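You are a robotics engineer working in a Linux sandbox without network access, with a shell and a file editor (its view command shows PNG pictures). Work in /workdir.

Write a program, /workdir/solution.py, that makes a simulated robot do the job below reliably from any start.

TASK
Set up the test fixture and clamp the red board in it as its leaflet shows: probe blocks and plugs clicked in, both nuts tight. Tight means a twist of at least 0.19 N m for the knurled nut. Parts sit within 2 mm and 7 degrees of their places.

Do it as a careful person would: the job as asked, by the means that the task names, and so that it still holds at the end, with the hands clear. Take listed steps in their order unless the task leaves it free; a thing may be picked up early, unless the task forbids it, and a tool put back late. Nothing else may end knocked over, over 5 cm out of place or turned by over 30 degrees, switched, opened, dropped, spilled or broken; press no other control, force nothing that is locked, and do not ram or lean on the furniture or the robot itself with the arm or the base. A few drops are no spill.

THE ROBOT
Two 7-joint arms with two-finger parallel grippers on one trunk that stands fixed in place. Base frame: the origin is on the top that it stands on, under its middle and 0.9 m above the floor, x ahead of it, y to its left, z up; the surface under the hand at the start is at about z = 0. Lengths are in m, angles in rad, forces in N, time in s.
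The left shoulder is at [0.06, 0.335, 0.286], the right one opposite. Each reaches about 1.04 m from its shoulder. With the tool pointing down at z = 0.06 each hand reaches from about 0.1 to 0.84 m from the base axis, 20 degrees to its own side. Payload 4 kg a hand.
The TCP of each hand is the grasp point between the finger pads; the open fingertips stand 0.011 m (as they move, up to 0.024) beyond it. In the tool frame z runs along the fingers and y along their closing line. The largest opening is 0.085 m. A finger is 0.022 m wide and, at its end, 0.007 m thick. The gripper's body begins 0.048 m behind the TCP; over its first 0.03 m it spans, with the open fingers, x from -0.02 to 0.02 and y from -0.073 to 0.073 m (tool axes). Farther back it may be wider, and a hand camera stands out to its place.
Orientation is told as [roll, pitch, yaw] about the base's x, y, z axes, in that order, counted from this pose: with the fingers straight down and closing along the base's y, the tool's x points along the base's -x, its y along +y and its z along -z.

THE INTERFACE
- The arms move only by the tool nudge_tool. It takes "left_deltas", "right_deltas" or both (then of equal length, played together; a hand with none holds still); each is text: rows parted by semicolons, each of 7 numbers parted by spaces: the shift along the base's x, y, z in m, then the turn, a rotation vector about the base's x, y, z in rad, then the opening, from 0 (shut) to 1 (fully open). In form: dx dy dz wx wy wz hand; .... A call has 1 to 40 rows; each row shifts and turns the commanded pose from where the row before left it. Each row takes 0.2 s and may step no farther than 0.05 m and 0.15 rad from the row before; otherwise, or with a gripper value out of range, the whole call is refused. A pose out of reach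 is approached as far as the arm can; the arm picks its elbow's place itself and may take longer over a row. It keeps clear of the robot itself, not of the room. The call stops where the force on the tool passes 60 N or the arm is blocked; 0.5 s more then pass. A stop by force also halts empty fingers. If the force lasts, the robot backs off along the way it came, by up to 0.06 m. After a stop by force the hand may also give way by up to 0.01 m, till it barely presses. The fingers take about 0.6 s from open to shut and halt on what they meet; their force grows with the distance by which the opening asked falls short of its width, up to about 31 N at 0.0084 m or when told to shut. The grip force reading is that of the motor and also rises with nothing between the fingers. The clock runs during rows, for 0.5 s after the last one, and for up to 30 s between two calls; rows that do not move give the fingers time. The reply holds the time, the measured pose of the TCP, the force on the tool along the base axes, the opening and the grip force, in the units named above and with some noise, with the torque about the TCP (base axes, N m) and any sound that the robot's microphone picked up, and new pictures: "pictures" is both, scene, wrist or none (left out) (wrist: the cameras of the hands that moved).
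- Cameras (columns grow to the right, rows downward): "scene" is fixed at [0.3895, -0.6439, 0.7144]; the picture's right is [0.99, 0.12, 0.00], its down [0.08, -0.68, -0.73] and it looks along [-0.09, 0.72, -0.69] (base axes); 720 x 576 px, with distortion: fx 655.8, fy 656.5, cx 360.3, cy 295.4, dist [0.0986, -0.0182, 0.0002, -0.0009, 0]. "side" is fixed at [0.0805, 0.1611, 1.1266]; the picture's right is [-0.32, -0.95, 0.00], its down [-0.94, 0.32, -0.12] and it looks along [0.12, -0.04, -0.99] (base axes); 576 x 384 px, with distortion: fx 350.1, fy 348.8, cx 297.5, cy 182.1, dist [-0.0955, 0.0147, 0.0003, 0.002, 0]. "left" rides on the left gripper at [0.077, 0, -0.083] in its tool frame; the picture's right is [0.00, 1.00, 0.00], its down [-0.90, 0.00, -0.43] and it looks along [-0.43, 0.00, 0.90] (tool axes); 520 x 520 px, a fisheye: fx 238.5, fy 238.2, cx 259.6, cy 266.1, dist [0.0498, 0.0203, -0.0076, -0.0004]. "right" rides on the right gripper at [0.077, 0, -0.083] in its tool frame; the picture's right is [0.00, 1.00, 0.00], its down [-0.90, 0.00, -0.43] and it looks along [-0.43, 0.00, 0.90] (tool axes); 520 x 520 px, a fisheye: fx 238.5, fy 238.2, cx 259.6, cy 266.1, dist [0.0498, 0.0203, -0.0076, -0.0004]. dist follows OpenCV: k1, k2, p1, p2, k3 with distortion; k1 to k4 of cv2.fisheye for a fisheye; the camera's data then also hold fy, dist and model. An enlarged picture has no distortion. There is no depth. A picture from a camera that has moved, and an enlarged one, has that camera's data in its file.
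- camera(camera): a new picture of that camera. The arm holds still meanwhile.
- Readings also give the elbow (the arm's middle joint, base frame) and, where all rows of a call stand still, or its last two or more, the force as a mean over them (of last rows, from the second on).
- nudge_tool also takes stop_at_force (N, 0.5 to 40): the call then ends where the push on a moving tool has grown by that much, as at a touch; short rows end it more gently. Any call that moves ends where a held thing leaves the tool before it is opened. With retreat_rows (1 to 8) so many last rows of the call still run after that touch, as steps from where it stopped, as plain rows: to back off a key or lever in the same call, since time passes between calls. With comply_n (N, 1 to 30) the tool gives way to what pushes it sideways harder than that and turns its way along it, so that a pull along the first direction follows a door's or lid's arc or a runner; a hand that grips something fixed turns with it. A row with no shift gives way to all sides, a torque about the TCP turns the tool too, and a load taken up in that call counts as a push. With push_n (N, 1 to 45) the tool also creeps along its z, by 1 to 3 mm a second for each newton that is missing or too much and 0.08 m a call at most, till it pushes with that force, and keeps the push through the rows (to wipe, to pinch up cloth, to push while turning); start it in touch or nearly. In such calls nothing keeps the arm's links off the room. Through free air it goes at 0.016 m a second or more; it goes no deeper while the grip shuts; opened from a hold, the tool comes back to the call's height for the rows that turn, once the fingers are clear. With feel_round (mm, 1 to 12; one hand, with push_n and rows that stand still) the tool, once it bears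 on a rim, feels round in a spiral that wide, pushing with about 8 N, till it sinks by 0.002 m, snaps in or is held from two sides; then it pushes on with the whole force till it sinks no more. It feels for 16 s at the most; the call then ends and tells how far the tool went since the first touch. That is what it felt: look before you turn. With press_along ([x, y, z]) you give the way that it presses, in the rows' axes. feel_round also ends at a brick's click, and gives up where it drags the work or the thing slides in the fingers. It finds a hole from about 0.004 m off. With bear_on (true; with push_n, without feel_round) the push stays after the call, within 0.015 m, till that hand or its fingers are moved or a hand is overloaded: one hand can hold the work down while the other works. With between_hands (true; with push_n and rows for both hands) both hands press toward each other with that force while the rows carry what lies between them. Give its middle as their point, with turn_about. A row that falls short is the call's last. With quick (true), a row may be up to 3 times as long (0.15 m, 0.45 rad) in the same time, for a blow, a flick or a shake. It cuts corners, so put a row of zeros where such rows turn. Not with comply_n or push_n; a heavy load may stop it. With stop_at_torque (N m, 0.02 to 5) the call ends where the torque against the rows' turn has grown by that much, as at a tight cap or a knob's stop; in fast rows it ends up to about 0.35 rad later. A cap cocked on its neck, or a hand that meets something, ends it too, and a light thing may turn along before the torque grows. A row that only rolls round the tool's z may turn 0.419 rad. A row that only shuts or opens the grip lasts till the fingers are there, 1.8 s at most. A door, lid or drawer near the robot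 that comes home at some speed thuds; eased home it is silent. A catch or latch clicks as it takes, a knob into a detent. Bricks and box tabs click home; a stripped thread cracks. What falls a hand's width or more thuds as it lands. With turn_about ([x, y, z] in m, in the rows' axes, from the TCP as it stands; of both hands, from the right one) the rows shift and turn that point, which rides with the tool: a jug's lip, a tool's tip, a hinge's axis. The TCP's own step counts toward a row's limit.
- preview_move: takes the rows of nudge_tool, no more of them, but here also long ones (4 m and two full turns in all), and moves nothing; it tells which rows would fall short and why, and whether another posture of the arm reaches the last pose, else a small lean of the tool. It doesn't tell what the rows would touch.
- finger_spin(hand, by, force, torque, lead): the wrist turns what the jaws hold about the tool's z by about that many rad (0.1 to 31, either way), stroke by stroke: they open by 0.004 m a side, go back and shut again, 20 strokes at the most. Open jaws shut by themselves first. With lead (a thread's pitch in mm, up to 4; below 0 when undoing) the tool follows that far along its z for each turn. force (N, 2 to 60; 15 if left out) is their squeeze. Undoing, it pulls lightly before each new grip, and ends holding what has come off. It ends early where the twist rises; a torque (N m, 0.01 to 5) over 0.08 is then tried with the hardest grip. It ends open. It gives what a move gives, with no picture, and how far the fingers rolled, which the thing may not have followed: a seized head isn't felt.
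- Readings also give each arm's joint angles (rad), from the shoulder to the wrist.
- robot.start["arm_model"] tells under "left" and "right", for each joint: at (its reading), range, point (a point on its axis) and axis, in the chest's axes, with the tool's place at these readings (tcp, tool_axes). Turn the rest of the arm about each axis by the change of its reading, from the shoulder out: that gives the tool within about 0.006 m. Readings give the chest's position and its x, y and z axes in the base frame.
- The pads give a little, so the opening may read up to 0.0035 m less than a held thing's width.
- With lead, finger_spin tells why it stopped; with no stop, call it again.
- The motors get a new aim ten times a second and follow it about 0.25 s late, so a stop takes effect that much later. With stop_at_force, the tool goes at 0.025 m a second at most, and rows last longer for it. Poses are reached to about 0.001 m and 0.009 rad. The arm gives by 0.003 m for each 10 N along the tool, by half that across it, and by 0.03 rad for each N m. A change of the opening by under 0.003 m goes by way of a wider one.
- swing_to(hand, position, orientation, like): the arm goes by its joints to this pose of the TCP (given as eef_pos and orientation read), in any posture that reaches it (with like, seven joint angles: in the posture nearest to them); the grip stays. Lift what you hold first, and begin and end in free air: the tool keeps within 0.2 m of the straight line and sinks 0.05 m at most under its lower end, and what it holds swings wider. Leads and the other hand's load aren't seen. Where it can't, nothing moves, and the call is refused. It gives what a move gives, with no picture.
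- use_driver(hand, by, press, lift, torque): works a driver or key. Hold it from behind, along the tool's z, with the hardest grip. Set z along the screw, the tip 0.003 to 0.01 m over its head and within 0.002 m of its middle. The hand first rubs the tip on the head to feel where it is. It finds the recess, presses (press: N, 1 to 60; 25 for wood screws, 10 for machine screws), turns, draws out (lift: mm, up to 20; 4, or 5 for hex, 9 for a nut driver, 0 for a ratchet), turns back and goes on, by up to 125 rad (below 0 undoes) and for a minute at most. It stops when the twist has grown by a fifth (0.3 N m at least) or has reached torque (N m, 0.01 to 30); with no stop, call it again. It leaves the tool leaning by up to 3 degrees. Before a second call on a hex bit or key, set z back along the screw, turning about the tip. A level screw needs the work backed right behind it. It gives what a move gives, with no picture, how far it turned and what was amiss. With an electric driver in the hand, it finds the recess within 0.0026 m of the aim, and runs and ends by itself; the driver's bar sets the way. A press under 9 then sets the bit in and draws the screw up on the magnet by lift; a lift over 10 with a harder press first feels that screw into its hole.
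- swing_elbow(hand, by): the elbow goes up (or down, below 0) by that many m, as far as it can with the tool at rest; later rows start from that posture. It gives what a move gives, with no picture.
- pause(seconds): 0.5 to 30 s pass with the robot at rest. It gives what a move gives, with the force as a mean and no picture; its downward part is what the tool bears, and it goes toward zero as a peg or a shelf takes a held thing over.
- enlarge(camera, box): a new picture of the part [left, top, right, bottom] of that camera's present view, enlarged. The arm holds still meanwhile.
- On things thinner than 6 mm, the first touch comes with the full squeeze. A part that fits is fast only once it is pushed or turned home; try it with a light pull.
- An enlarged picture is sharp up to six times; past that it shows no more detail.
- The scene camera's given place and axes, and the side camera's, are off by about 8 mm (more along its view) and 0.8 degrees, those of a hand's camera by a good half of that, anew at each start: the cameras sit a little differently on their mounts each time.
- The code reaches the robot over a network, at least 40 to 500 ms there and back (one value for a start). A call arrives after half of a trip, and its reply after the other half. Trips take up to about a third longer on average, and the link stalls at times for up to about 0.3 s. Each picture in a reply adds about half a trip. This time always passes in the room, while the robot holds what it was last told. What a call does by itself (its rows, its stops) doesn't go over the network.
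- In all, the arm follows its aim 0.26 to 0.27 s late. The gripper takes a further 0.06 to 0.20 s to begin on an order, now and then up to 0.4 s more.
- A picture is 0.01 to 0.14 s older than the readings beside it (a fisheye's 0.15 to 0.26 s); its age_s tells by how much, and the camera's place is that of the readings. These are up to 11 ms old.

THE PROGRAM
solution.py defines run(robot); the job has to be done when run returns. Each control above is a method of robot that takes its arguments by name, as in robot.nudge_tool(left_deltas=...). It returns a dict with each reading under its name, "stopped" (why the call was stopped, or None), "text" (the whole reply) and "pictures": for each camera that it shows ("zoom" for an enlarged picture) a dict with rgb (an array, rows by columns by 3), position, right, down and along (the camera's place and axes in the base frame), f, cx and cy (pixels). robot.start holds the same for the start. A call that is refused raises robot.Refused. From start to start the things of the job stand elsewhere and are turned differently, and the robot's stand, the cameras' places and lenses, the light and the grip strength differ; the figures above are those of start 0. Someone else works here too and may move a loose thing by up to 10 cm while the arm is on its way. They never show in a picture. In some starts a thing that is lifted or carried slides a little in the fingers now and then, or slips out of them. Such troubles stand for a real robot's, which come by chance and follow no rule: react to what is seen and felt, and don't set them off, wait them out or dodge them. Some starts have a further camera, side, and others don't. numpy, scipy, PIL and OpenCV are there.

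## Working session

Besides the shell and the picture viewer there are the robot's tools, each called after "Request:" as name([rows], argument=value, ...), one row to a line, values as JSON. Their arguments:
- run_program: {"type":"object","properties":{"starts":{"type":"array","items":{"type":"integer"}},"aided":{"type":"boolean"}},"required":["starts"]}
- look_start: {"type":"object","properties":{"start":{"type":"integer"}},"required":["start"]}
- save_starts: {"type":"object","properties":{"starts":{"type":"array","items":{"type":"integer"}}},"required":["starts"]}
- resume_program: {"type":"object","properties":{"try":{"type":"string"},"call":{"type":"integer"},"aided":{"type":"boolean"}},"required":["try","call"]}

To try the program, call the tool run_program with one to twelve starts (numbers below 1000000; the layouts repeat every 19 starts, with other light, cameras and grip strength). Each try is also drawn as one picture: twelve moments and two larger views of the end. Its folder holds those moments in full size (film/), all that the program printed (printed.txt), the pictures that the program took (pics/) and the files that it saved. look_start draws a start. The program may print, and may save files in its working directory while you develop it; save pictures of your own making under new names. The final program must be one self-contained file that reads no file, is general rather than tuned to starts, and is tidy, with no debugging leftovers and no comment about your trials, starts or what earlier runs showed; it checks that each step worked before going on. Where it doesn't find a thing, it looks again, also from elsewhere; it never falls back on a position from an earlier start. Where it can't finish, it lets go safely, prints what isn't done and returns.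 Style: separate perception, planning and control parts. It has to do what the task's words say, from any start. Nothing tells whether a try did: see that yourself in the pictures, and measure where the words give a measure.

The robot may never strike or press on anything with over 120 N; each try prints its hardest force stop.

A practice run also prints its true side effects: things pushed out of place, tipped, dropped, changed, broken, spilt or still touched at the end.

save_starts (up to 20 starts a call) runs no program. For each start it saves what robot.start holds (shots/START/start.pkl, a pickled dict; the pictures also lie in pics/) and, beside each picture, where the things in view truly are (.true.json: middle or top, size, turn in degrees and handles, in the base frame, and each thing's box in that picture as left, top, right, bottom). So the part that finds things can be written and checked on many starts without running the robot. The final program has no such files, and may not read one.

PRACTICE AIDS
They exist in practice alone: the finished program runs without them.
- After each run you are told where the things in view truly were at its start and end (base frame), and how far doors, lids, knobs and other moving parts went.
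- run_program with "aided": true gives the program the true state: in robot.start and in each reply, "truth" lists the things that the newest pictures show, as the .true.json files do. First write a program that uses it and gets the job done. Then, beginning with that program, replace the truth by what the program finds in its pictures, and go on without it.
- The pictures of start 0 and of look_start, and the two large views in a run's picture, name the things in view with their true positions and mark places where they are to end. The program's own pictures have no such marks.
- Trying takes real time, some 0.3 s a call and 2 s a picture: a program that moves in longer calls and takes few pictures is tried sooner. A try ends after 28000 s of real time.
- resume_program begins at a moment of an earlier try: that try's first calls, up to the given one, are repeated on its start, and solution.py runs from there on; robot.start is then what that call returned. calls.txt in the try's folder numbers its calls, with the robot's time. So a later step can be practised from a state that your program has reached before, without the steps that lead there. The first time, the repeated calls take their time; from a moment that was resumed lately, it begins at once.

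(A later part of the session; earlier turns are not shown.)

```bash
cd /workdir && cat src/g_job.py
```

```text
# ======================================================================================================================
# The job
# ======================================================================================================================

class Job:
    """Surveys the bench and fits the parts in the leaflet's order, checking each step."""

    TRIES = 10

    def __init__(self, robot):
        self.hands = [Hand(robot, side) for side in ("left", "right")]
        self.busy, self.eyes = self.hands[1], []
        spotted = spot_fixture([hand.lens for hand in self.hands])
        if spotted.score < SURE:
            spotted = max(spotted, spot_fixture([View(robot.start["pictures"]["scene"])]), key=lambda fit: fit.score)
        self.world = World([hand.arm for hand in self.hands], spotted.pose)

    # ---- moving about

    def other(self, hand):
        return self.hands[hand is self.hands[0]]

    def travel(self, hand, goal):
        """Takes the hand to the goal by a clear route, after the other arm has made way."""
        way = hand.arm.route(hand.pose, goal, hand.balls(), self.world.solids(hand.arm))
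        if way is None or self.make_way(hand, way, 0.04) < 0.005:
            raise Trouble(f"there is no clear route for the {hand.side} hand")
        self.busy = hand
        if not hand.play(way, still=2):
            raise Trouble(f"the {hand.side} hand was stopped on its way")

    def make_way(self, busy, way, margin):
        """Parks the idle arm, unless it keeps the margin from the busy arm's way already.  Returns the clearance."""
        def clearance(solids):
            return min(margin + 0.04, 0.05 * busy.arm.room(way, balls, solids).min())

        idle, balls = self.other(busy), busy.balls()
        balls[:, 4] = 0.05
        present = clearance(idle.solids())
        if present < margin:
            now, solids = idle.arm.state(idle.pose), self.world.solids(idle.arm)
            pans = np.sign(idle.arm.shoulder[1]) * np.arange(-0.8, 1.6, 0.1)
            parks = idle.arm.aloft(pans, [0.41], [np.clip(now[5], -1.6, 1.6)])
            gains = np.array([clearance(idle.arm.solids(park)) for park in parks]) - present - 0.01 * np.abs(pans - now[0])
            gains -= idle.arm.cost(parks, idle.balls(), solids) / 50
            for k in np.argsort(-gains)[:(gains > 0.005).sum()]:
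                route = idle.arm.route(idle.pose, parks[k], idle.balls(), solids + busy.solids())
                if route is not None and idle.play(route):
                    break
        return clearance(idle.solids())

    # ---- looking round

    def scan(self, low, high):
        """Takes the hands high over the bench between two corners.  Yields each lookout's hand, wide view and tiles."""
        places, choices, body = Chart(low, high, 0.035).points().reshape(-1, 3), [], self.world.body()
        for hand in self.hands:
            pans = np.sign(hand.arm.shoulder[1]) * np.arange(-0.9, 1.6, 0.22)
            poses = hand.arm.aloft(pans, (0.41, 0.48), (-2.2, -1.5, -0.7, 0.7, 1.5, 2.2))
            choices += [(hand, pose) for pose in poses if abs(pose[1, 3] - self.world.middle[1, 3]) < 0.42]
        chosen = choose_lookouts(np.array([pose for _, pose in choices]), places, body, 3, self.eyes)
        while chosen:
            chosen.sort(key=lambda k: choices[k][0].effort(choices[k][1]) + 9 * (choices[k][0] is not self.busy))
            hand, pose = choices[chosen.pop(0)]
            hand.opening = FULL_OPENING
            self.eyes.append((pose @ CAMERA)[:3, 3])
            try:
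                self.travel(hand, pose)
            except Trouble:
                continue
            cover = body + self.other(hand).solids()
            wide = hand.picture(None, cover)
            wide.white = bench_white(wide.rgb)
            yield hand, wide, hand.tiles(places[sight(pose, places, body) > 0], cover)

    def survey(self):
        """Looks over the whole bench: finds the fixture, how the cameras sit, the furnishings and the parts."""
        world, shots, closeups = self.world, [], ([], [])
        for hand, wide, tiles in self.scan(*world.area):
            shots.append((hand, wide, tiles))
            closeups[self.hands.index(hand)].append(hand.look(around(FIXTURE, world.fixture, 0.02), wide.cover))
        mounts, world.fixture, count = calibrate(closeups, world.fixture)
        if count < 2:
            raise Trouble("the fixture was not found")
        for hand, mount in zip(self.hands, mounts):
            hand.mount = mount
        for hand, wide, tiles in shots:
            for view in (wide, *tiles):
                view.pose = view.given @ hand.mount
        world.furnishings = find_furnishings([wide for _, wide, _ in shots], world.middle, world.fixture)
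        self.find_parts(shots, *world.area)

    def find_parts(self, shots, low, high):
        world, chart = self.world, Chart(low, high, 0.7 * MM)
        views = [overhead(wide, tiles, chart) for _, wide, tiles in shots]
        search = Search(views, chart, world.body() + world.furnishings + world.things(), world.doubts)
        world.note(search.find(world.lost()))

    def search(self, part):
        """Looks for a lost part: first round the place where it was, then ever farther from there."""
        low, high = self.world.area
        part.searches += 1
        if part.place is not None and part.searches < 3:
            low, high = (np.clip(part.place + a * 0.15 * part.searches, low, high) for a in SIDES)
        shots = list(self.scan(low, high))
        if shots:
            self.find_parts(shots, low, high)
        if part.pose is None:
            raise Trouble("it was not found")

    def view_fixture(self, hand, distance, taken=()):
        """A view of the fixture from this distance, and from another side than the poses that were taken before."""
        world, hand.opening = self.world, FULL_OPENING
        poses, costs = viewpoints(hand.arm, apply(world.fixture, 0.03 * Z), distance, world.solids(hand.arm))
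        costs += 0.1 * np.abs(hand.arm.joints(poses)[1][:, 4] - hand.arm.joints(hand.pose[None])[1][0, 4])
        costs -= [min([1.1] + [gap(pose, before)[1] for before in taken]) for pose in poses]
        for k in np.argsort(costs)[:4]:
            try:
                self.travel(hand, poses[k])
            except Trouble:
                continue
            return hand.look(around(FIXTURE, world.fixture, 0.01), world.things()[1:])
        raise Trouble(f"the {hand.side} hand cannot look at the fixture")

    def calibrate(self, hand):
        """Looks at the fixture from several sides, to learn exactly how the hand's camera sits on its mount."""
        views, taken = [], []
        for distance in (0.33, 0.24, 0.3, 0.24, 0.27):
            views.append(self.view_fixture(hand, distance, taken))
            taken.append(hand.pose)
        mounts, fixture, count = calibrate([views], self.world.fixture)
        if count < 4:
            self.find_fixture(hand)
            raise Trouble("the fixture is not where it was")
        hand.mount, hand.calibrated, self.world.fixture = mounts[0], True, fixture

    def find_fixture(self, hand):
        """Looks down from high up for a fixture that may have been moved."""
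        world = self.world
        self.travel(hand, shifted(hand.pose, max(0, 0.22 - hand.pose[2, 3]) * Z))
        wide = hand.picture()
        pose = sought([wide], FIXTURE, world.fixture, grid(0.13, 0.006), 0.006, np.arange(-12, 13) * 0.05)
        fit = fit_fixture([hand.look(around(FIXTURE, pose, 0.02), [(hand.held[0], hand.pose @ hand.held[1])] if hand.held else [])],
                          pose, 0.01)
        if fit.score > (LIKELY + SURE) / 2:
            world.fixture = levelled(fit.pose)

    # ---- the steps for one part

    def measure(self, hand, part, transfer):
        """Looks at a part from beside and from above its grip, and notes how it lies."""
        world, hover = self.world, shifted(transfer.pick, HOVER * Z)
        hand.opening, views = transfer.grip.opening, []
        ways = np.array([turn(Z * k * np.pi / 6) @ X for k in range(12)])
        asides = np.array([shifted(hover, 0.02 * Z + 0.07 * way) for way in ways])
        costs = hand.arm.cost(asides, hand_balls(hand.opening), world.solids(hand.arm)) + (ways @ hover[:3, 0]).clip(0)
        for pose in (asides[costs.argmin()], hover):
            self.travel(hand, pose)
            views.append(hand.look(around(part.kind.shape, part.pose, 0.015), world.things(part) + world.furnishings))
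        fit, place = confirm(views, *part.sort, part.pose), apply(part.pose, part.kind.core)
        if fit.score < 0.36 or rate(views[1:], part.kind.shape, fit.pose).score < LIKELY:
            world.doubts.append(place)
            world.lose(part, place)
            raise Trouble("it is not where it was")
        part.pose, part.searches = fit.pose, 0

    def take(self, hand, part, grip):
        """Comes down on a part and grips it."""
        pick = part.pose @ grip.tool
        hand.go(shifted(pick, 0.025 * Z), 0.02)
        if not hand.settle(pick, stop_at_force=6) and gap(hand.pose, pick)[0] > 3 * MM:
            raise Trouble("the fingers met something")
        hand.grip(0)
        if not hand.holds(grip.width):
            raise Trouble("the fingers missed it")
        in_hand = shifted(inverse(grip.tool), apply(inverse(hand.pose), pick[:3, 3]) * [1, 0, 1])
        hand.held, hand.gripped = (part.kind.shape, in_hand), grip.width
        part.pose = None

    def aim(self, hand, part, goal):
        """The tool's pose in which the held part is at the goal, which is given in the fixture's frame."""
        world, (shape, in_hand) = self.world, hand.held
        wide = hand.look(around(shape, world.seat(part), 0.06), world.things()[1:] + [(shape, hand.pose @ in_hand)])
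        seen = fit_fixture([wide], world.fixture, 2 * MM)
        if seen.score < 0.36:
            self.find_fixture(hand)
            return None
        bias = (seen.pose @ goal)[2, 3] - goal[2, 3]
        close = hand.look(around(shape, hand.pose @ in_hand, 0.012), world.things())
        held = fit_held(close, part.kind, shifted(hand.pose @ in_hand, bias * Z), hand.pose, 0.1 * MM)
        world.fixture = levelled(seen.pose)
        if held.score < LIKELY:
            raise Trouble("it is not seen between the fingers")
        hand.held = shape, inverse(hand.pose) @ shifted(held.pose, -bias * Z)
        return seen.pose @ goal @ inverse(held.pose) @ hand.pose

    def drive(self, hand, part, home, feel):
        """Pushes the held part down.  Tells whether it went in as far as a push takes it."""
        kind = part.kind
        hand.press(kind.push, feel)
        if kind in (BLOCK, PLUG) and hand.heard("snap"):
            return True
        sunk = hand.pose[2, 3] - home[2, 3] < (8 * MM if kind is NUT else min(0.5 * kind.entry, 5) * MM)
        if kind in (BLOCK, PLUG) and sunk:
            hand.press(1.4 * kind.push)
            return hand.heard("snap") or hand.tug()
        return sunk

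    def insert(self, hand, part, transfer):
        """Carries the held part over its seat and pushes it in."""
        world, short = self.world, transfer.grip.short
        goal, entry = shifted(inverse(world.fixture) @ transfer.goal, short * Z), part.kind.entry * MM - short
        for feel in (3, 4, 5):
            self.travel(hand, shifted(world.fixture @ goal @ inverse(hand.held[1]), (entry + STANDOFF) * Z))
            hand.check_hold()
            home = self.aim(hand, part, goal)
            if home is not None:
                hand.settle(shifted(home, (entry + 3 * MM) * Z))
                hand.check_hold()
                if self.drive(hand, part, home, feel):
                    return
                hand.check_hold()
                hand.go(frame([*hand.pose[:2, 3], home[2, 3] + entry + STANDOFF], hand.pose[:3, :3]), 0.01)
        raise Trouble("it does not go in")

    def let_go(self, hand, part):
        """Opens the fingers and lifts the hand clear."""
        part.pose, hand.held = hand.pose @ hand.held[1], None
        hand.grip(max(hand.opening, hand.gripped + PLAY_TO_LEAVE))
        hand.go(shifted(hand.pose, 0.04 * Z), 0.02)
        hand.raise_elbow()

    def lay_down(self, hand, part, goal):
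        """Carries the held part to a goal on the bench."""
        place = goal @ inverse(hand.held[1])
        self.travel(hand, shifted(place, 0.03 * Z))
        hand.check_hold()
        hand.go(shifted(place, 6 * MM * Z), 0.01)
        hand.press(2)
        self.let_go(hand, part)

    def check(self, hand, part):
        """Whether the part is seen in its seat from where the hand is."""
        world, kind = self.world, part.kind
        view = hand.look(around(kind.shape, world.seat(part), 0.04), world.things(part)[1:])
        fit = fit_seated(view, kind, world.fixture, part.home)
        beside, above, angle = part.misfit(fit.pose)
        return fit.score > 0.36 and beside < 1.6 * MM and abs(above) < 1.6 * MM and angle < 0.07

    def fit(self, part):
        """One go at a part: it is seated, or laid down for a better grip, or found to lie otherwise than thought."""
        world = self.world
        if part.pose is None:
            self.search(part)
        transfer = world.plan(part, self.busy.arm)
        if transfer is None:
            world.doubts.append(apply(part.pose, part.kind.core))
            world.lose(part, world.doubts[-1])
            raise Trouble("there is no way to grip it")
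        hand = self.hands[world.arms.index(transfer.arm)]
        if not hand.calibrated:
            return self.calibrate(hand)
        planned = part.pose
        part.failed_grips.append((hand.arm, transfer.pick))
        self.make_way(hand, np.array([transfer.pick, transfer.goal @ transfer.grip.tool]), 0.1)
        self.measure(hand, part, transfer)
        beside, above, angle = part.misfit(inverse(world.fixture) @ part.pose)
        in_place = beside < 2.5 * MM and above < 0.6 * part.kind.entry * MM and angle < 0.1
        if in_place and part.fast and above < 2 * MM:
            part.seated = True
            return
        distance, angle = gap(planned @ transfer.grip.tool, part.pose @ transfer.grip.tool)
        if distance > 5 * MM or angle > 0.15:
            part.failed_grips.pop()
            return
        self.take(hand, part, transfer.grip)
        part.failed_grips.pop()
        if not transfer.seating:
            return self.lay_down(hand, part, transfer.goal)
        if not (in_place and self.drive(hand, part, shifted(hand.pose, -above * Z), 2)):
            self.insert(hand, part, transfer)
        part.fast = hand.tighten() if part.kind is NUT else not transfer.grip.short
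        self.let_go(hand, part)
        part.seated = part.fast and self.check(hand, part)

    def recover(self, part):
        """After a trouble, lays down what a hand still holds and lifts the hand clear."""
        hand, world = self.busy, self.world
        if hand.held and hand.holds(hand.gripped):
            pose = hand.pose @ hand.held[1]
            for spot in world.spots(part):
                try:
                    return self.lay_down(hand, part, part.kind.shape.resting(pose[:3, :3], *spot))
                except Trouble:
                    if not hand.holds(hand.gripped):
                        break
        if hand.held and hand.holds(hand.gripped):
            while hand.pose[2, 3] > 0.03 and hand.go(shifted(hand.pose, -0.03 * Z), 0.01, stop_at_force=3):
                pass
            return self.let_go(hand, part)
        if hand.held:
            world.lose(part, hand.pose[:3, 3])
            hand.held = None
        if hand.opening == 0:
            hand.grip(min(hand.width + 0.015, FULL_OPENING))
        if hand.pose[2, 3] < 0.14:
            hand.go(shifted(hand.pose, 0.05 * Z), 0.02)
        hand.raise_elbow()

    def work(self):
        """Fits the parts in their order.  Raises Trouble if one of them cannot be fitted."""
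        for part in self.world.parts:
            reason = "it is not seen in its seat"
            for _ in range(self.TRIES):
                try:
                    self.fit(part)
                except Trouble as trouble:
                    reason = trouble
                    self.recover(part)
                if part.seated:
                    break
            else:
                raise Trouble(f"{part.name}: {reason}")

    def withdraw(self):
        """Takes both hands up and clear of the work."""
        for hand in self.hands:
            if hand.pose[2, 3] < 0.2:
                hand.go(shifted(hand.pose, (0.24 - hand.pose[2, 3]) * Z))


def run(robot):
    job = Job(robot)
    try:
        job.survey()
        job.work()
    except Trouble as trouble:
        print(f"Stopped, because of the {trouble}.")
    job.withdraw()
    left = [part.name for part in job.world.parts if not part.seated]
    print(f"Not done: {', '.join(left)}." if left else "Done: the board is clamped in the fixture.")
```

```bash
cd /workdir && cat src/f_control.py
```

```text
# ======================================================================================================================
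# Control: one hand, its fingers and its camera
# ======================================================================================================================

THREAD_PITCH, NUT_TWIST = 1, 0.3


class Trouble(Exception):
    """A step did not go as planned."""


class Hand:
    """One arm with its gripper and its camera.  held is the (shape, pose in the tool's frame) that it carries."""

    def __init__(self, robot, side):
        self.robot, self.side = robot, side
        first, second = robot.start["arm_model"][side]["point"][:2]
        self.arm = Arm(np.array(robot.start["chest position"]) + [first[0], first[1], second[2]])
        self.lens = View(robot.start["pictures"][side])
        self.offset = (self.lens.given @ inverse(CAMERA))[:3, 3] - robot.start[f"{side}_eef_pos"]
        self.read(robot.start)
        self.mount, self.calibrated = np.eye(4), False
        self.opening, self.held, self.gripped = FULL_OPENING, None, 0.0

    def read(self, reply):
        rotation = Rotation.from_euler("xyz", reply[f"{self.side}_orientation"]).as_matrix() @ np.diag([-1, 1, -1])
        self.pose = frame(reply[f"{self.side}_eef_pos"] + self.offset, rotation)
        self.elbow = np.array(reply[f"{self.side}_elbow"])
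        self.width = reply[f"{self.side}_grip_width"]
        self.reply = reply
        return reply

    def balls(self):
        return hand_balls(self.width, self.held)

    def solids(self):
        return self.arm.solids(self.pose, self.elbow)

    def effort(self, goal):
        """How far the arm has to pan and the wrist to spin to come to the goal."""
        return np.abs(self.arm.state(goal) - self.arm.state(self.pose)) @ [2, 2, 2, 1, 1, 1]

    def play(self, poses, still=0, **options):
        """Moves through the poses, one row each, and then stands still for some rows.  Tells whether it got there."""
        steps = [np.r_[b[:3, 3] - a[:3, 3], turn_vector(b[:3, :3] @ a[:3, :3].T)] for a, b in zip([self.pose, *poses], poses)]
        rows = [" ".join(f"{v:.5f}" for v in (*step, self.opening / FULL_OPENING)) for step in steps + [np.zeros(6)] * still]
        for first in range(0, len(rows), 40):
            reply = self.read(self.robot.nudge_tool(**{f"{self.side}_deltas": "; ".join(rows[first:first + 40])}, **options))
            if reply["stopped"] or "out of reach" in reply["text"]:
                return False
        return True

    def line(self, goal, pace=ROW_SHIFT):
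        """Poses one row apart on the straight line to the goal."""
        shift, swing = goal[:3, 3] - self.pose[:3, 3], turn_vector(goal[:3, :3] @ self.pose[:3, :3].T)
        count = 1 + int(max(np.linalg.norm(shift) / pace, np.linalg.norm(swing) / ROW_TURN))
        return [frame(self.pose[:3, 3] + shift * k / count, turn(swing * k / count) @ self.pose[:3, :3])
                for k in range(1, count + 1)]

    def go(self, goal, pace=ROW_SHIFT, still=2, **options):
        return self.play(self.line(goal, pace), still, **options)

    def settle(self, goal, **options):
        """Goes slowly to the goal, and tries again where the joints' friction leaves it well off."""
        for _ in range(3):
            if not self.go(goal, 0.01, **options):
                return False
            distance, angle = gap(self.pose, goal)
            if distance < 1.6 * MM and angle < 0.012:
                break
        return True

    def grip(self, opening):
        self.opening = opening
        self.play([], still=1)

    def press(self, force, feel=None):
        """Pushes straight down with this force, feeling round for an opening within that many millimetres."""
        options = {"feel_round": feel} if feel else {}
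        self.play([], still=5, push_n=force, press_along=[0, 0, -1], **options)

    def heard(self, sound):
        return any("heard" in line and sound in line for line in self.reply["text"].splitlines())

    def holds(self, width):
        """Whether something about this wide is between the pads."""
        return "left the tool" not in self.reply["text"] and abs(self.width - width) < 4.5 * MM

    def check_hold(self):
        if not self.holds(self.gripped):
            raise Trouble("it slipped out of the fingers")

    def tug(self):
        """Pulls lightly on what the fingers hold, and tells whether it stays fast."""
        return not self.go(shifted(self.pose, 4 * MM * Z), 1 * MM, stop_at_force=3)

    def tighten(self):
        """Runs the held nut down its thread and tells whether it came to the wanted twist.  The fingers end open."""
        for _ in range(5):
            text = self.read(self.robot.finger_spin(hand=self.side, by=31, lead=THREAD_PITCH, torque=NUT_TWIST))["text"]
            if "twist" in text or "nothing" in text:
                break
        self.opening = self.width
        return "twist" in text

    def raise_elbow(self):
        """Brings the elbow back up, if it has swung aside."""
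        short = self.arm.elbows(self.pose[None])[0, 2] - self.elbow[2]
        if short > 0.02:
            self.read(self.robot.swing_elbow(hand=self.side, by=float(short)))

    def picture(self, box=None, cover=()):
        """A picture from the hand's camera, enlarged to the box if there is one."""
        if box is None:
            picture = self.robot.camera(camera=self.side)["pictures"][self.side]
        else:
            picture = self.robot.enlarge(camera=self.side, box=[int(v) for v in box])["pictures"]["zoom"]
        view = View(picture, self.mount, cover, self.lens.white)
        self.pose = view.given @ inverse(CAMERA)
        view.cover.append((fingers(self.width), self.pose))
        return view

    def pixels(self, points):
        self.lens.pose = self.pose @ CAMERA @ self.mount
        return self.lens.project(points).clip(0, len(self.lens.rgb))

    def box(self, middle, half):
        middle = np.clip(middle, half, len(self.lens.rgb) - half)
        return (*(middle - half), *(middle + half))

    def look(self, points, cover=()):
        """An enlarged picture of the region that holds the points."""
        pixels, size = self.pixels(points), len(self.lens.rgb)
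        half = np.clip(np.ptp(pixels, axis=0).max() / 2, size / 12, size / 2.5)
        return self.picture(self.box((pixels.min(0) + pixels.max(0)) / 2, half), cover)

    def tiles(self, points, cover=()):
        """Enlarged pictures that together show the points."""
        pixels = self.pixels(points)
        low, extent = pixels.min(0) - 8, np.ptp(pixels, axis=0) + 16
        counts = np.ceil(extent / 190)
        sizes = extent / counts
        return [self.picture(self.box(low + (cell + 0.5) * sizes, max(45, sizes.max() / 2 + 6)), cover)
                for cell in np.unique((pixels - low) // sizes, axis=0)]
```

```bash
cd /workdir && cat src/a_base.py src/b_things.py
```

```text
"""Set up the bed-of-nails test fixture and clamp the red board in it.

The file has these parts: geometry, the things of the job, perception, planning, control and the job itself.
Lengths are in metres and poses are 4 x 4 matrices in the robot's base frame, unless a comment says otherwise.
"""
import copy
import itertools
from dataclasses import dataclass, field

import cv2
import numpy as np
from scipy.optimize import least_squares
from scipy.spatial.transform import Rotation

# ======================================================================================================================
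# Geometry
# ======================================================================================================================

MM = 0.001
X, Y, Z = np.eye(3)


def dot(a, b):
    return np.einsum("...i,...i->...", a, b)


def length_of(v):
    return np.sqrt(dot(v, v))


def unit(v):
    return v / (length_of(v)[..., None] + 1e-12)


def turn(vector):
    """The rotation matrix of a rotation vector."""
    return cv2.Rodrigues(np.asarray(vector, float))[0]


def turn_vector(rotation):
    return Rotation.from_matrix(rotation).as_rotvec()


def turn_onto(a, b):
    """The smallest rotation that takes the unit vector a to the unit vector b."""
    axis = np.cross(a, b)
    if np.linalg.norm(axis) < 1e-9:
        axis = np.cross(a, X if abs(a[0]) < 0.9 else Y)
    return turn(unit(axis) * np.arccos(np.clip(a @ b, -1, 1)))


def frame(position=(0, 0, 0), rotation=np.eye(3)):
    pose = np.eye(4)
    pose[:3, :3], pose[:3, 3] = rotation, position
    return pose


def inverse(pose):
    return frame(-pose[:3, :3].T @ pose[:3, 3], pose[:3, :3].T)


def apply(pose, points):
    return np.asarray(points) @ pose[:3, :3].T + pose[:3, 3]


def shifted(pose, step):
    return frame(pose[:3, 3] + step, pose[:3, :3])


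def heading(vector):
    return np.arctan2(vector[..., 1], vector[..., 0])


def tilt(pose):
    """The angle between a pose's z axis and the vertical."""
    return np.arccos(np.clip(pose[2, 2], -1, 1))


def levelled(pose):
    """The upright pose on the bench that is nearest to this one."""
    return frame(pose[:3, 3] * [1, 1, 0], turn(heading(pose[:3, 0]) * Z))


def gap(a, b):
    """The distance and the angle between two poses."""
    return np.linalg.norm(a[:3, 3] - b[:3, 3]), np.linalg.norm(turn_vector(a[:3, :3] @ b[:3, :3].T))


class Shape:
    """A rigid body of upright boxes and cylinders with flat marks on it, given in millimetres.

    boxes, panes: (x, y, foot, top, length, width); panes are see-through.  rounds: (x, y, foot, top, radius).
    circles: (x, y, z, radius).  oblongs: (x, y, z, length, width).  pitch: the spacing of points on its edges.
    """

    def __init__(self, boxes=(), rounds=(), panes=(), circles=(), oblongs=(), pitch=1.5):
        self.boxes, self.panes = (np.reshape(b, (-1, 6)) * MM for b in (boxes, panes))
        self.rounds = np.reshape(rounds, (-1, 5)) * MM
        self.pitch = pitch * MM
        pieces, hull = [], []
        for x, y, foot, top, length, width in [*self.boxes, *self.panes]:
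            low, high = self._corners(x, y, foot, length, width), self._corners(x, y, top, length, width)
            pieces += self._loop(low) + self._loop(high) + [self._line(a, b) for a, b in zip(low, high)]
            hull += [low, high]
        for x, y, foot, top, radius in self.rounds:
            rims = [self._circle(x, y, z, radius) for z in (foot, top)]
            pieces += rims
            hull += [points for points, _ in rims]
        pieces += [self._circle(*c) for c in np.reshape(circles, (-1, 4)) * MM]
        for oblong in np.reshape(oblongs, (-1, 5)) * MM:
            pieces += self._loop(self._corners(*oblong))
        self.points, self.tangents = (np.vstack(a) for a in zip(*pieces))
        self.hull = np.vstack(hull)
        self.middle = (self.hull.min(0) + self.hull.max(0)) / 2
        self.reach = np.linalg.norm(self.hull - self.middle, axis=1).max()

    @staticmethod
    def _corners(x, y, z, length, width):
        return np.array([[x + a * length / 2, y + b * width / 2, z] for a, b in ((-1, -1), (1, -1), (1, 1), (-1, 1))])

    def _line(self, a, b):
        n = min(max(round(length_of(b - a) / self.pitch), 1), 24)
        return a + (np.arange(0.5, n) / n)[:, None] * (b - a), np.ones((n, 1)) * unit(b - a)

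    def _loop(self, corners):
        return [self._line(a, b) for a, b in zip(corners, np.roll(corners, -1, 0))]

    def _circle(self, x, y, z, radius):
        angles = np.linspace(0, 2 * np.pi, max(12, round(2 * np.pi * radius / self.pitch)), endpoint=False)
        out = np.c_[np.cos(angles), np.sin(angles), 0 * angles]
        return [x, y, z] + radius * out, np.cross(Z, out)

    def edges(self, eye):
        """Points and tangents of the edges and outlines that are in view from the eye (all in the shape's frame)."""
        pieces = [(self.points, self.tangents)]
        for x, y, foot, top, radius in self.rounds:
            to_eye = eye - [x, y, 0]
            spread = np.arccos(min(1, radius / (np.hypot(*to_eye[:2]) + 1e-9)))
            for angle in heading(to_eye) + np.array([-spread, spread]):
                side = np.array([x + radius * np.cos(angle), y + radius * np.sin(angle), 0])
                pieces.append(self._line(side + foot * Z, side + top * Z))
        points, tangents = (np.vstack(a) for a in zip(*pieces))
        keep = ~self.hides(points, eye) & (np.abs(dot(tangents, unit(eye - points))) < 0.93)
        return points[keep], tangents[keep]

    def hides(self, points, eye, margin=-0.1 * MM):
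        """Which points have the shape, grown by the margin, between themselves and the eye."""
        hidden, start = np.zeros(len(points), bool), np.ascontiguousarray(points.T)
        way = eye[:, None] - start + 1e-12
        for x, y, foot, top, length, width in self.boxes:
            low = (np.array([[x - length / 2], [y - width / 2], [foot]]) - margin - start) / way
            high = (np.array([[x + length / 2], [y + width / 2], [top]]) + margin - start) / way
            hidden |= np.minimum(low, high).max(0, initial=0) < np.maximum(low, high).min(0, initial=1)
        for x, y, foot, top, radius in self.rounds:
            low, high = (foot - margin - start[2]) / way[2], (top + margin - start[2]) / way[2]
            first, last = np.maximum(np.minimum(low, high), 0), np.minimum(np.maximum(low, high), 1)
            u, v = start[0] - x, start[1] - y
            nearest = np.minimum(np.maximum(-(u * way[0] + v * way[1]) / (way[0] ** 2 + way[1] ** 2), first), last)
            hidden |= (first < last) & (np.hypot(u + nearest * way[0], v + nearest * way[1]) < radius + margin)
        return hidden

    def distance(self, points):
        """The signed distance of points (in the shape's frame) from its surface."""
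        x, y, z = np.moveaxis(points, -1, 0)
        excesses = [(abs(x - b[0]) - b[4] / 2, abs(y - b[1]) - b[5] / 2, np.maximum(b[2] - z, z - b[3]))
                    for b in [*self.boxes, *self.panes]]
        excesses += [(np.hypot(x - r[0], y - r[1]) - r[4], np.maximum(r[2] - z, z - r[3])) for r in self.rounds]
        nearest = np.full(x.shape, np.inf)
        for excess in map(np.array, excesses):
            nearest = np.minimum(nearest, np.sqrt((excess.clip(0) ** 2).sum(0)) + excess.max(0).clip(None, 0))
        return nearest

    def resting(self, rotation, x, y, level=0.0):
        """The pose with this rotation in which the middle is over (x, y) and the lowest point is at the level."""
        middle = rotation @ self.middle
        return frame([x - middle[0], y - middle[1], level - (self.hull @ rotation[2]).min()], rotation)


def distance_from(solids, points):
    """The distance of the points from the nearest of the solids, which are (shape, pose) pairs."""
    return np.min([shape.distance(apply(inverse(pose), points)) for shape, pose in solids], axis=0)


# ======================================================================================================================
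# The things of the job and the leaflet's steps (sizes in millimetres)
# ======================================================================================================================

SIDES = (-1, 1)
DECK, STUD_TOP, TRAY = 36, 95, 13

# The fixture's frame lies on the bench under its middle: x runs to the leaflet's right, y away from the sockets.
FIXTURE = Shape(
    boxes=[(0, 0, 0, 24, 219.5, 169.5), (0, 18, 24, DECK, 214, 116)]
    + [(34 * a, -66.3, 24, 33.4, 33, 13.5) for a in SIDES],
    rounds=[(92 * a, 18, DECK, STUD_TOP - 1.5, 3) for a in SIDES],
    circles=[(56 * a, 18 + 32 * b, DECK, r) for a in SIDES for b in SIDES for r in (3, 6.05)],
    oblongs=[(24 * a, 18 + 19 * b, DECK, 24.5, 10.5) for a in SIDES for b in SIDES], pitch=2.5)

# Colours as (hue in degrees, its tolerance, least and most saturation, least and most brightness), the bench being white.
COLOURS = {"deck": (44, 10, 0.25, 0.5, 0.55, 1.3), "ledge": (212, 15, 0.17, 0.42, 0.25, 0.8),
           "red": (0, 12, 0.25, 1, 0.2, 3), "orange": (22, 9, 0.42, 1, 0.3, 3), "yellow": (44, 12, 0.47, 1, 0.25, 3),
           "blue": (224, 15, 0.38, 1, 0.25, 3), "purple": (265, 20, 0.25, 1, 0.2, 3), "black": (0, 180, 0, 0.3, 0, 0.3),
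           "dark": (0, 180, 0, 0.25, 0, 0.5), "pane": (205, 15, 0.04, 0.16, 0.7, 1.2),
           "pale": (0, 180, 0, 0.18, 0.5, 3), "steel": (220, 80, 0.01, 0.18, 0.3, 3), "white": (45, 80, 0.005, 0.18, 0.4, 3)}

# The leaflet's frame lies in the middle of its lower edge, with y running up the sheet.
LEAFLET = Shape(boxes=[(0, 150, -2, 0, 421, 300)], pitch=8,
                oblongs=[(0, 137.5, 0, 402, 263), (0, 138, 0, 402, 88), (0, 181.5, 0, 202, 175)])
LEAFLET_STAND = Shape(boxes=[(0, 150, -250, 0, 430, 300)], pitch=100)
BIN = Shape(panes=[(0, 0, 0, 102, 160, 204)], pitch=8)
SPOOL = Shape(rounds=[(0, 0, 0, 48, 30)], circles=[(0, 0, z, 30.2) for z in (3, 45)], pitch=4)
LARGE_TRAY, SMALL_TRAY = (Shape(boxes=[(0, 0, 0, TRAY, *size)], pitch=6) for size in ((209, 149), (88, 199)))

# What stands round the work: about where it is sought (m ahead of the robot and left of the fixture), its stance and
# how far from there it may be.
FURNISHINGS = [(LEAFLET, (0.56, 0, 0), turn(-Z * np.pi / 2) @ turn(X * np.pi / 3), 0.2),
               (BIN, (0.38, -0.58, 0), np.eye(3), 0.15), *[(SPOOL, (0.18, -0.56, 0), np.eye(3), 0.15)] * 2,
               (LARGE_TRAY, (0.33, 0.24, 0), np.eye(3), 0.17), (SMALL_TRAY, (0.25, -0.27, 0), np.eye(3), 0.17)]

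ON_SIDE = (turn(X * np.pi / 2), turn(Y * np.pi / 2))
ON_HEAD = turn(X * np.pi)


@dataclass(frozen=True, eq=False)
class Kind:
    """A kind of part.  Its frame lies under its middle when it stands as it does in the fixture.

    hold: (foot, top, length, width) of the piece that the fingers take.  floor: how far down they may reach on it.
    yaws: in how many ways it fits its place.  rests: the other ways in which it can lie on the bench.
    entry: its way down from the first touch to its seat.  push: the force that seats it, in N.
    """
    shape: Shape
    hold: tuple
    floor: float
    yaws: int
    rests: tuple
    entry: float
    push: float

    @property
    def round(self):
        return self.yaws > 2

    @property
    def core(self):
        """The middle of the hold."""
        return Z * (self.hold[0] + self.hold[1]) / 2 * MM


STEM = (0, 0, 1, 8.5, 2.9)
BLOCK = Kind(Shape(boxes=[(0, 0, 0, 7.6, 24, 10), (0, 0, 7.6, 18.9, 29.7, 15.8)]),
             hold=(7.6, 18.9, 29.7, 15.8), floor=9.5, yaws=2, rests=(*ON_SIDE, ON_HEAD), entry=7.6, push=25)
PIN = Kind(Shape(rounds=[STEM, (0, 0, 8.5, 24.6, 6), (0, 0, 24.6, 29.5, 1.9)], pitch=1),
           hold=(8.5, 24.6, 12, 12), floor=10.3, yaws=24, rests=ON_SIDE[:1], entry=8.5, push=10)
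POST = Kind(Shape(rounds=[STEM, (0, 0, 8.5, 24.6, 6)], pitch=1),
            hold=(8.5, 24.6, 12, 12), floor=10.3, yaws=24, rests=(ON_SIDE[0], ON_HEAD), entry=8.5, push=10)
BOARD = Kind(Shape(boxes=[(0, 0, 0, 1.6, 128, 80), (0, 0, 1.6, 14.2, 26.4, 20.5), (-8, -32.5, 1.6, 9.5, 44, 6.8)],
                   circles=[(56 * a, 32 * a, 1.6, r) for a in SIDES for r in (2.24, 4.2)],
                   oblongs=[(-37.7, 4, 3, 11, 11), (36, 4, 3, 11, 11)], pitch=2),
             hold=(1.6, 14.2, 26.4, 20.5), floor=4, yaws=1, rests=(), entry=6.4, push=8)
SLEEVE = Kind(Shape(rounds=[(0, 0, 0, 39.8, 8.9)], circles=[(0, 0, z, 3.45) for z in (0, 39.8)]),
              hold=(14, 39.8, 17.8, 17.8), floor=16, yaws=24, rests=ON_SIDE[:1], entry=STUD_TOP - DECK, push=8)
PLATE = Kind(Shape(boxes=[(0, 0, 30, 51.7, 48.8, 16.3)], panes=[(0, 0, 22, 30, 214, 84)],
                   rounds=[(40 * a, 22 * b, 0, 22, 4) for a in SIDES for b in SIDES],
                   circles=[(92 * a, 0, z, 3.6) for a in SIDES for z in (22, 30)], pitch=2),
             hold=(30, 51.7, 48.8, 16.3), floor=33, yaws=2, rests=(), entry=19, push=8)
NUT = Kind(Shape(rounds=[(0, 0, 0, 4.5, 6.5), (0, 0, 4.5, 15, 13)], circles=[(0, 0, z, 3.3) for z in (0, 15)]),
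           hold=(4.5, 15, 26, 26), floor=4.5, yaws=24, rests=(ON_SIDE[0], ON_HEAD), entry=11, push=8)
PLUG = Kind(Shape(boxes=[(0, 0, 0, 8.4, 27, 8), (0, 0, 8.4, 30.7, 34, 14.5)]),
            hold=(8.4, 30.7, 34, 14.5), floor=14, yaws=2, rests=(*ON_SIDE, ON_HEAD), entry=8.4, push=25)


@dataclass(eq=False)
class Part:
    """A part and its seat in the fixture's frame.

    pose: where it lies, in the base frame, or None while it is held or lost.  place: where it was last known to be.
    fast: it was felt to go home, to click or to be tight.  seated: it was then also seen in its seat.
    """
    name: str
    kind: Kind
    colour: str
    seat: tuple
    pose: np.ndarray = None
    place: np.ndarray = None
    fast: bool = False
    seated: bool = False
    searches: int = 0
    failed_grips: list = field(default_factory=list)

    @property
    def sort(self):
        return self.kind, self.colour

    @property
    def home(self):
        return frame(np.array(self.seat) * MM)

    def misfit(self, pose):
        """How far a pose in the fixture's frame is beside the seat and above it, and by what angle it is off."""
        off, sector = apply(pose, self.kind.core) - apply(self.home, self.kind.core), 2 * np.pi / self.kind.yaws
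        yaw = 0 if self.kind.round else (heading(pose[:3, 0]) + sector / 2) % sector - sector / 2
        return length_of(off[:2]), off[2], max(tilt(pose), abs(yaw))


def leaflet_steps():
    """The parts in the leaflet's order."""
    return [Part("red probe block", BLOCK, "red", (-24, 37, 28.4)),
            Part("yellow probe block", BLOCK, "yellow", (24, 37, 28.4)),
            Part("blue probe block", BLOCK, "blue", (-24, -1, 28.4)),
            Part("orange probe block", BLOCK, "orange", (24, -1, 28.4)),
            Part("front locating pin", PIN, "steel", (-56, -14, 27.5)),
            Part("back locating pin", PIN, "steel", (56, 50, 27.5)),
            Part("back support post", POST, "white", (-56, 50, 27.5)),
            Part("front support post", POST, "white", (56, -14, 27.5)),
            Part("red board", BOARD, "red", (0, 18, 52.1)),
            Part("left stop sleeve", SLEEVE, "black", (-92, 18, DECK)),
            Part("right stop sleeve", SLEEVE, "black", (92, 18, DECK)),
            Part("pressure plate", PLATE, "dark", (0, 18, 54)),
            Part("left knurled nut", NUT, "yellow", (-92, 18, 84)),
            Part("right knurled nut", NUT, "yellow", (92, 18, 84)),
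            Part("purple plug", PLUG, "purple", (-34, -66.3, 25)),
            Part("white plug", PLUG, "white", (34, -66.3, 25))]
```

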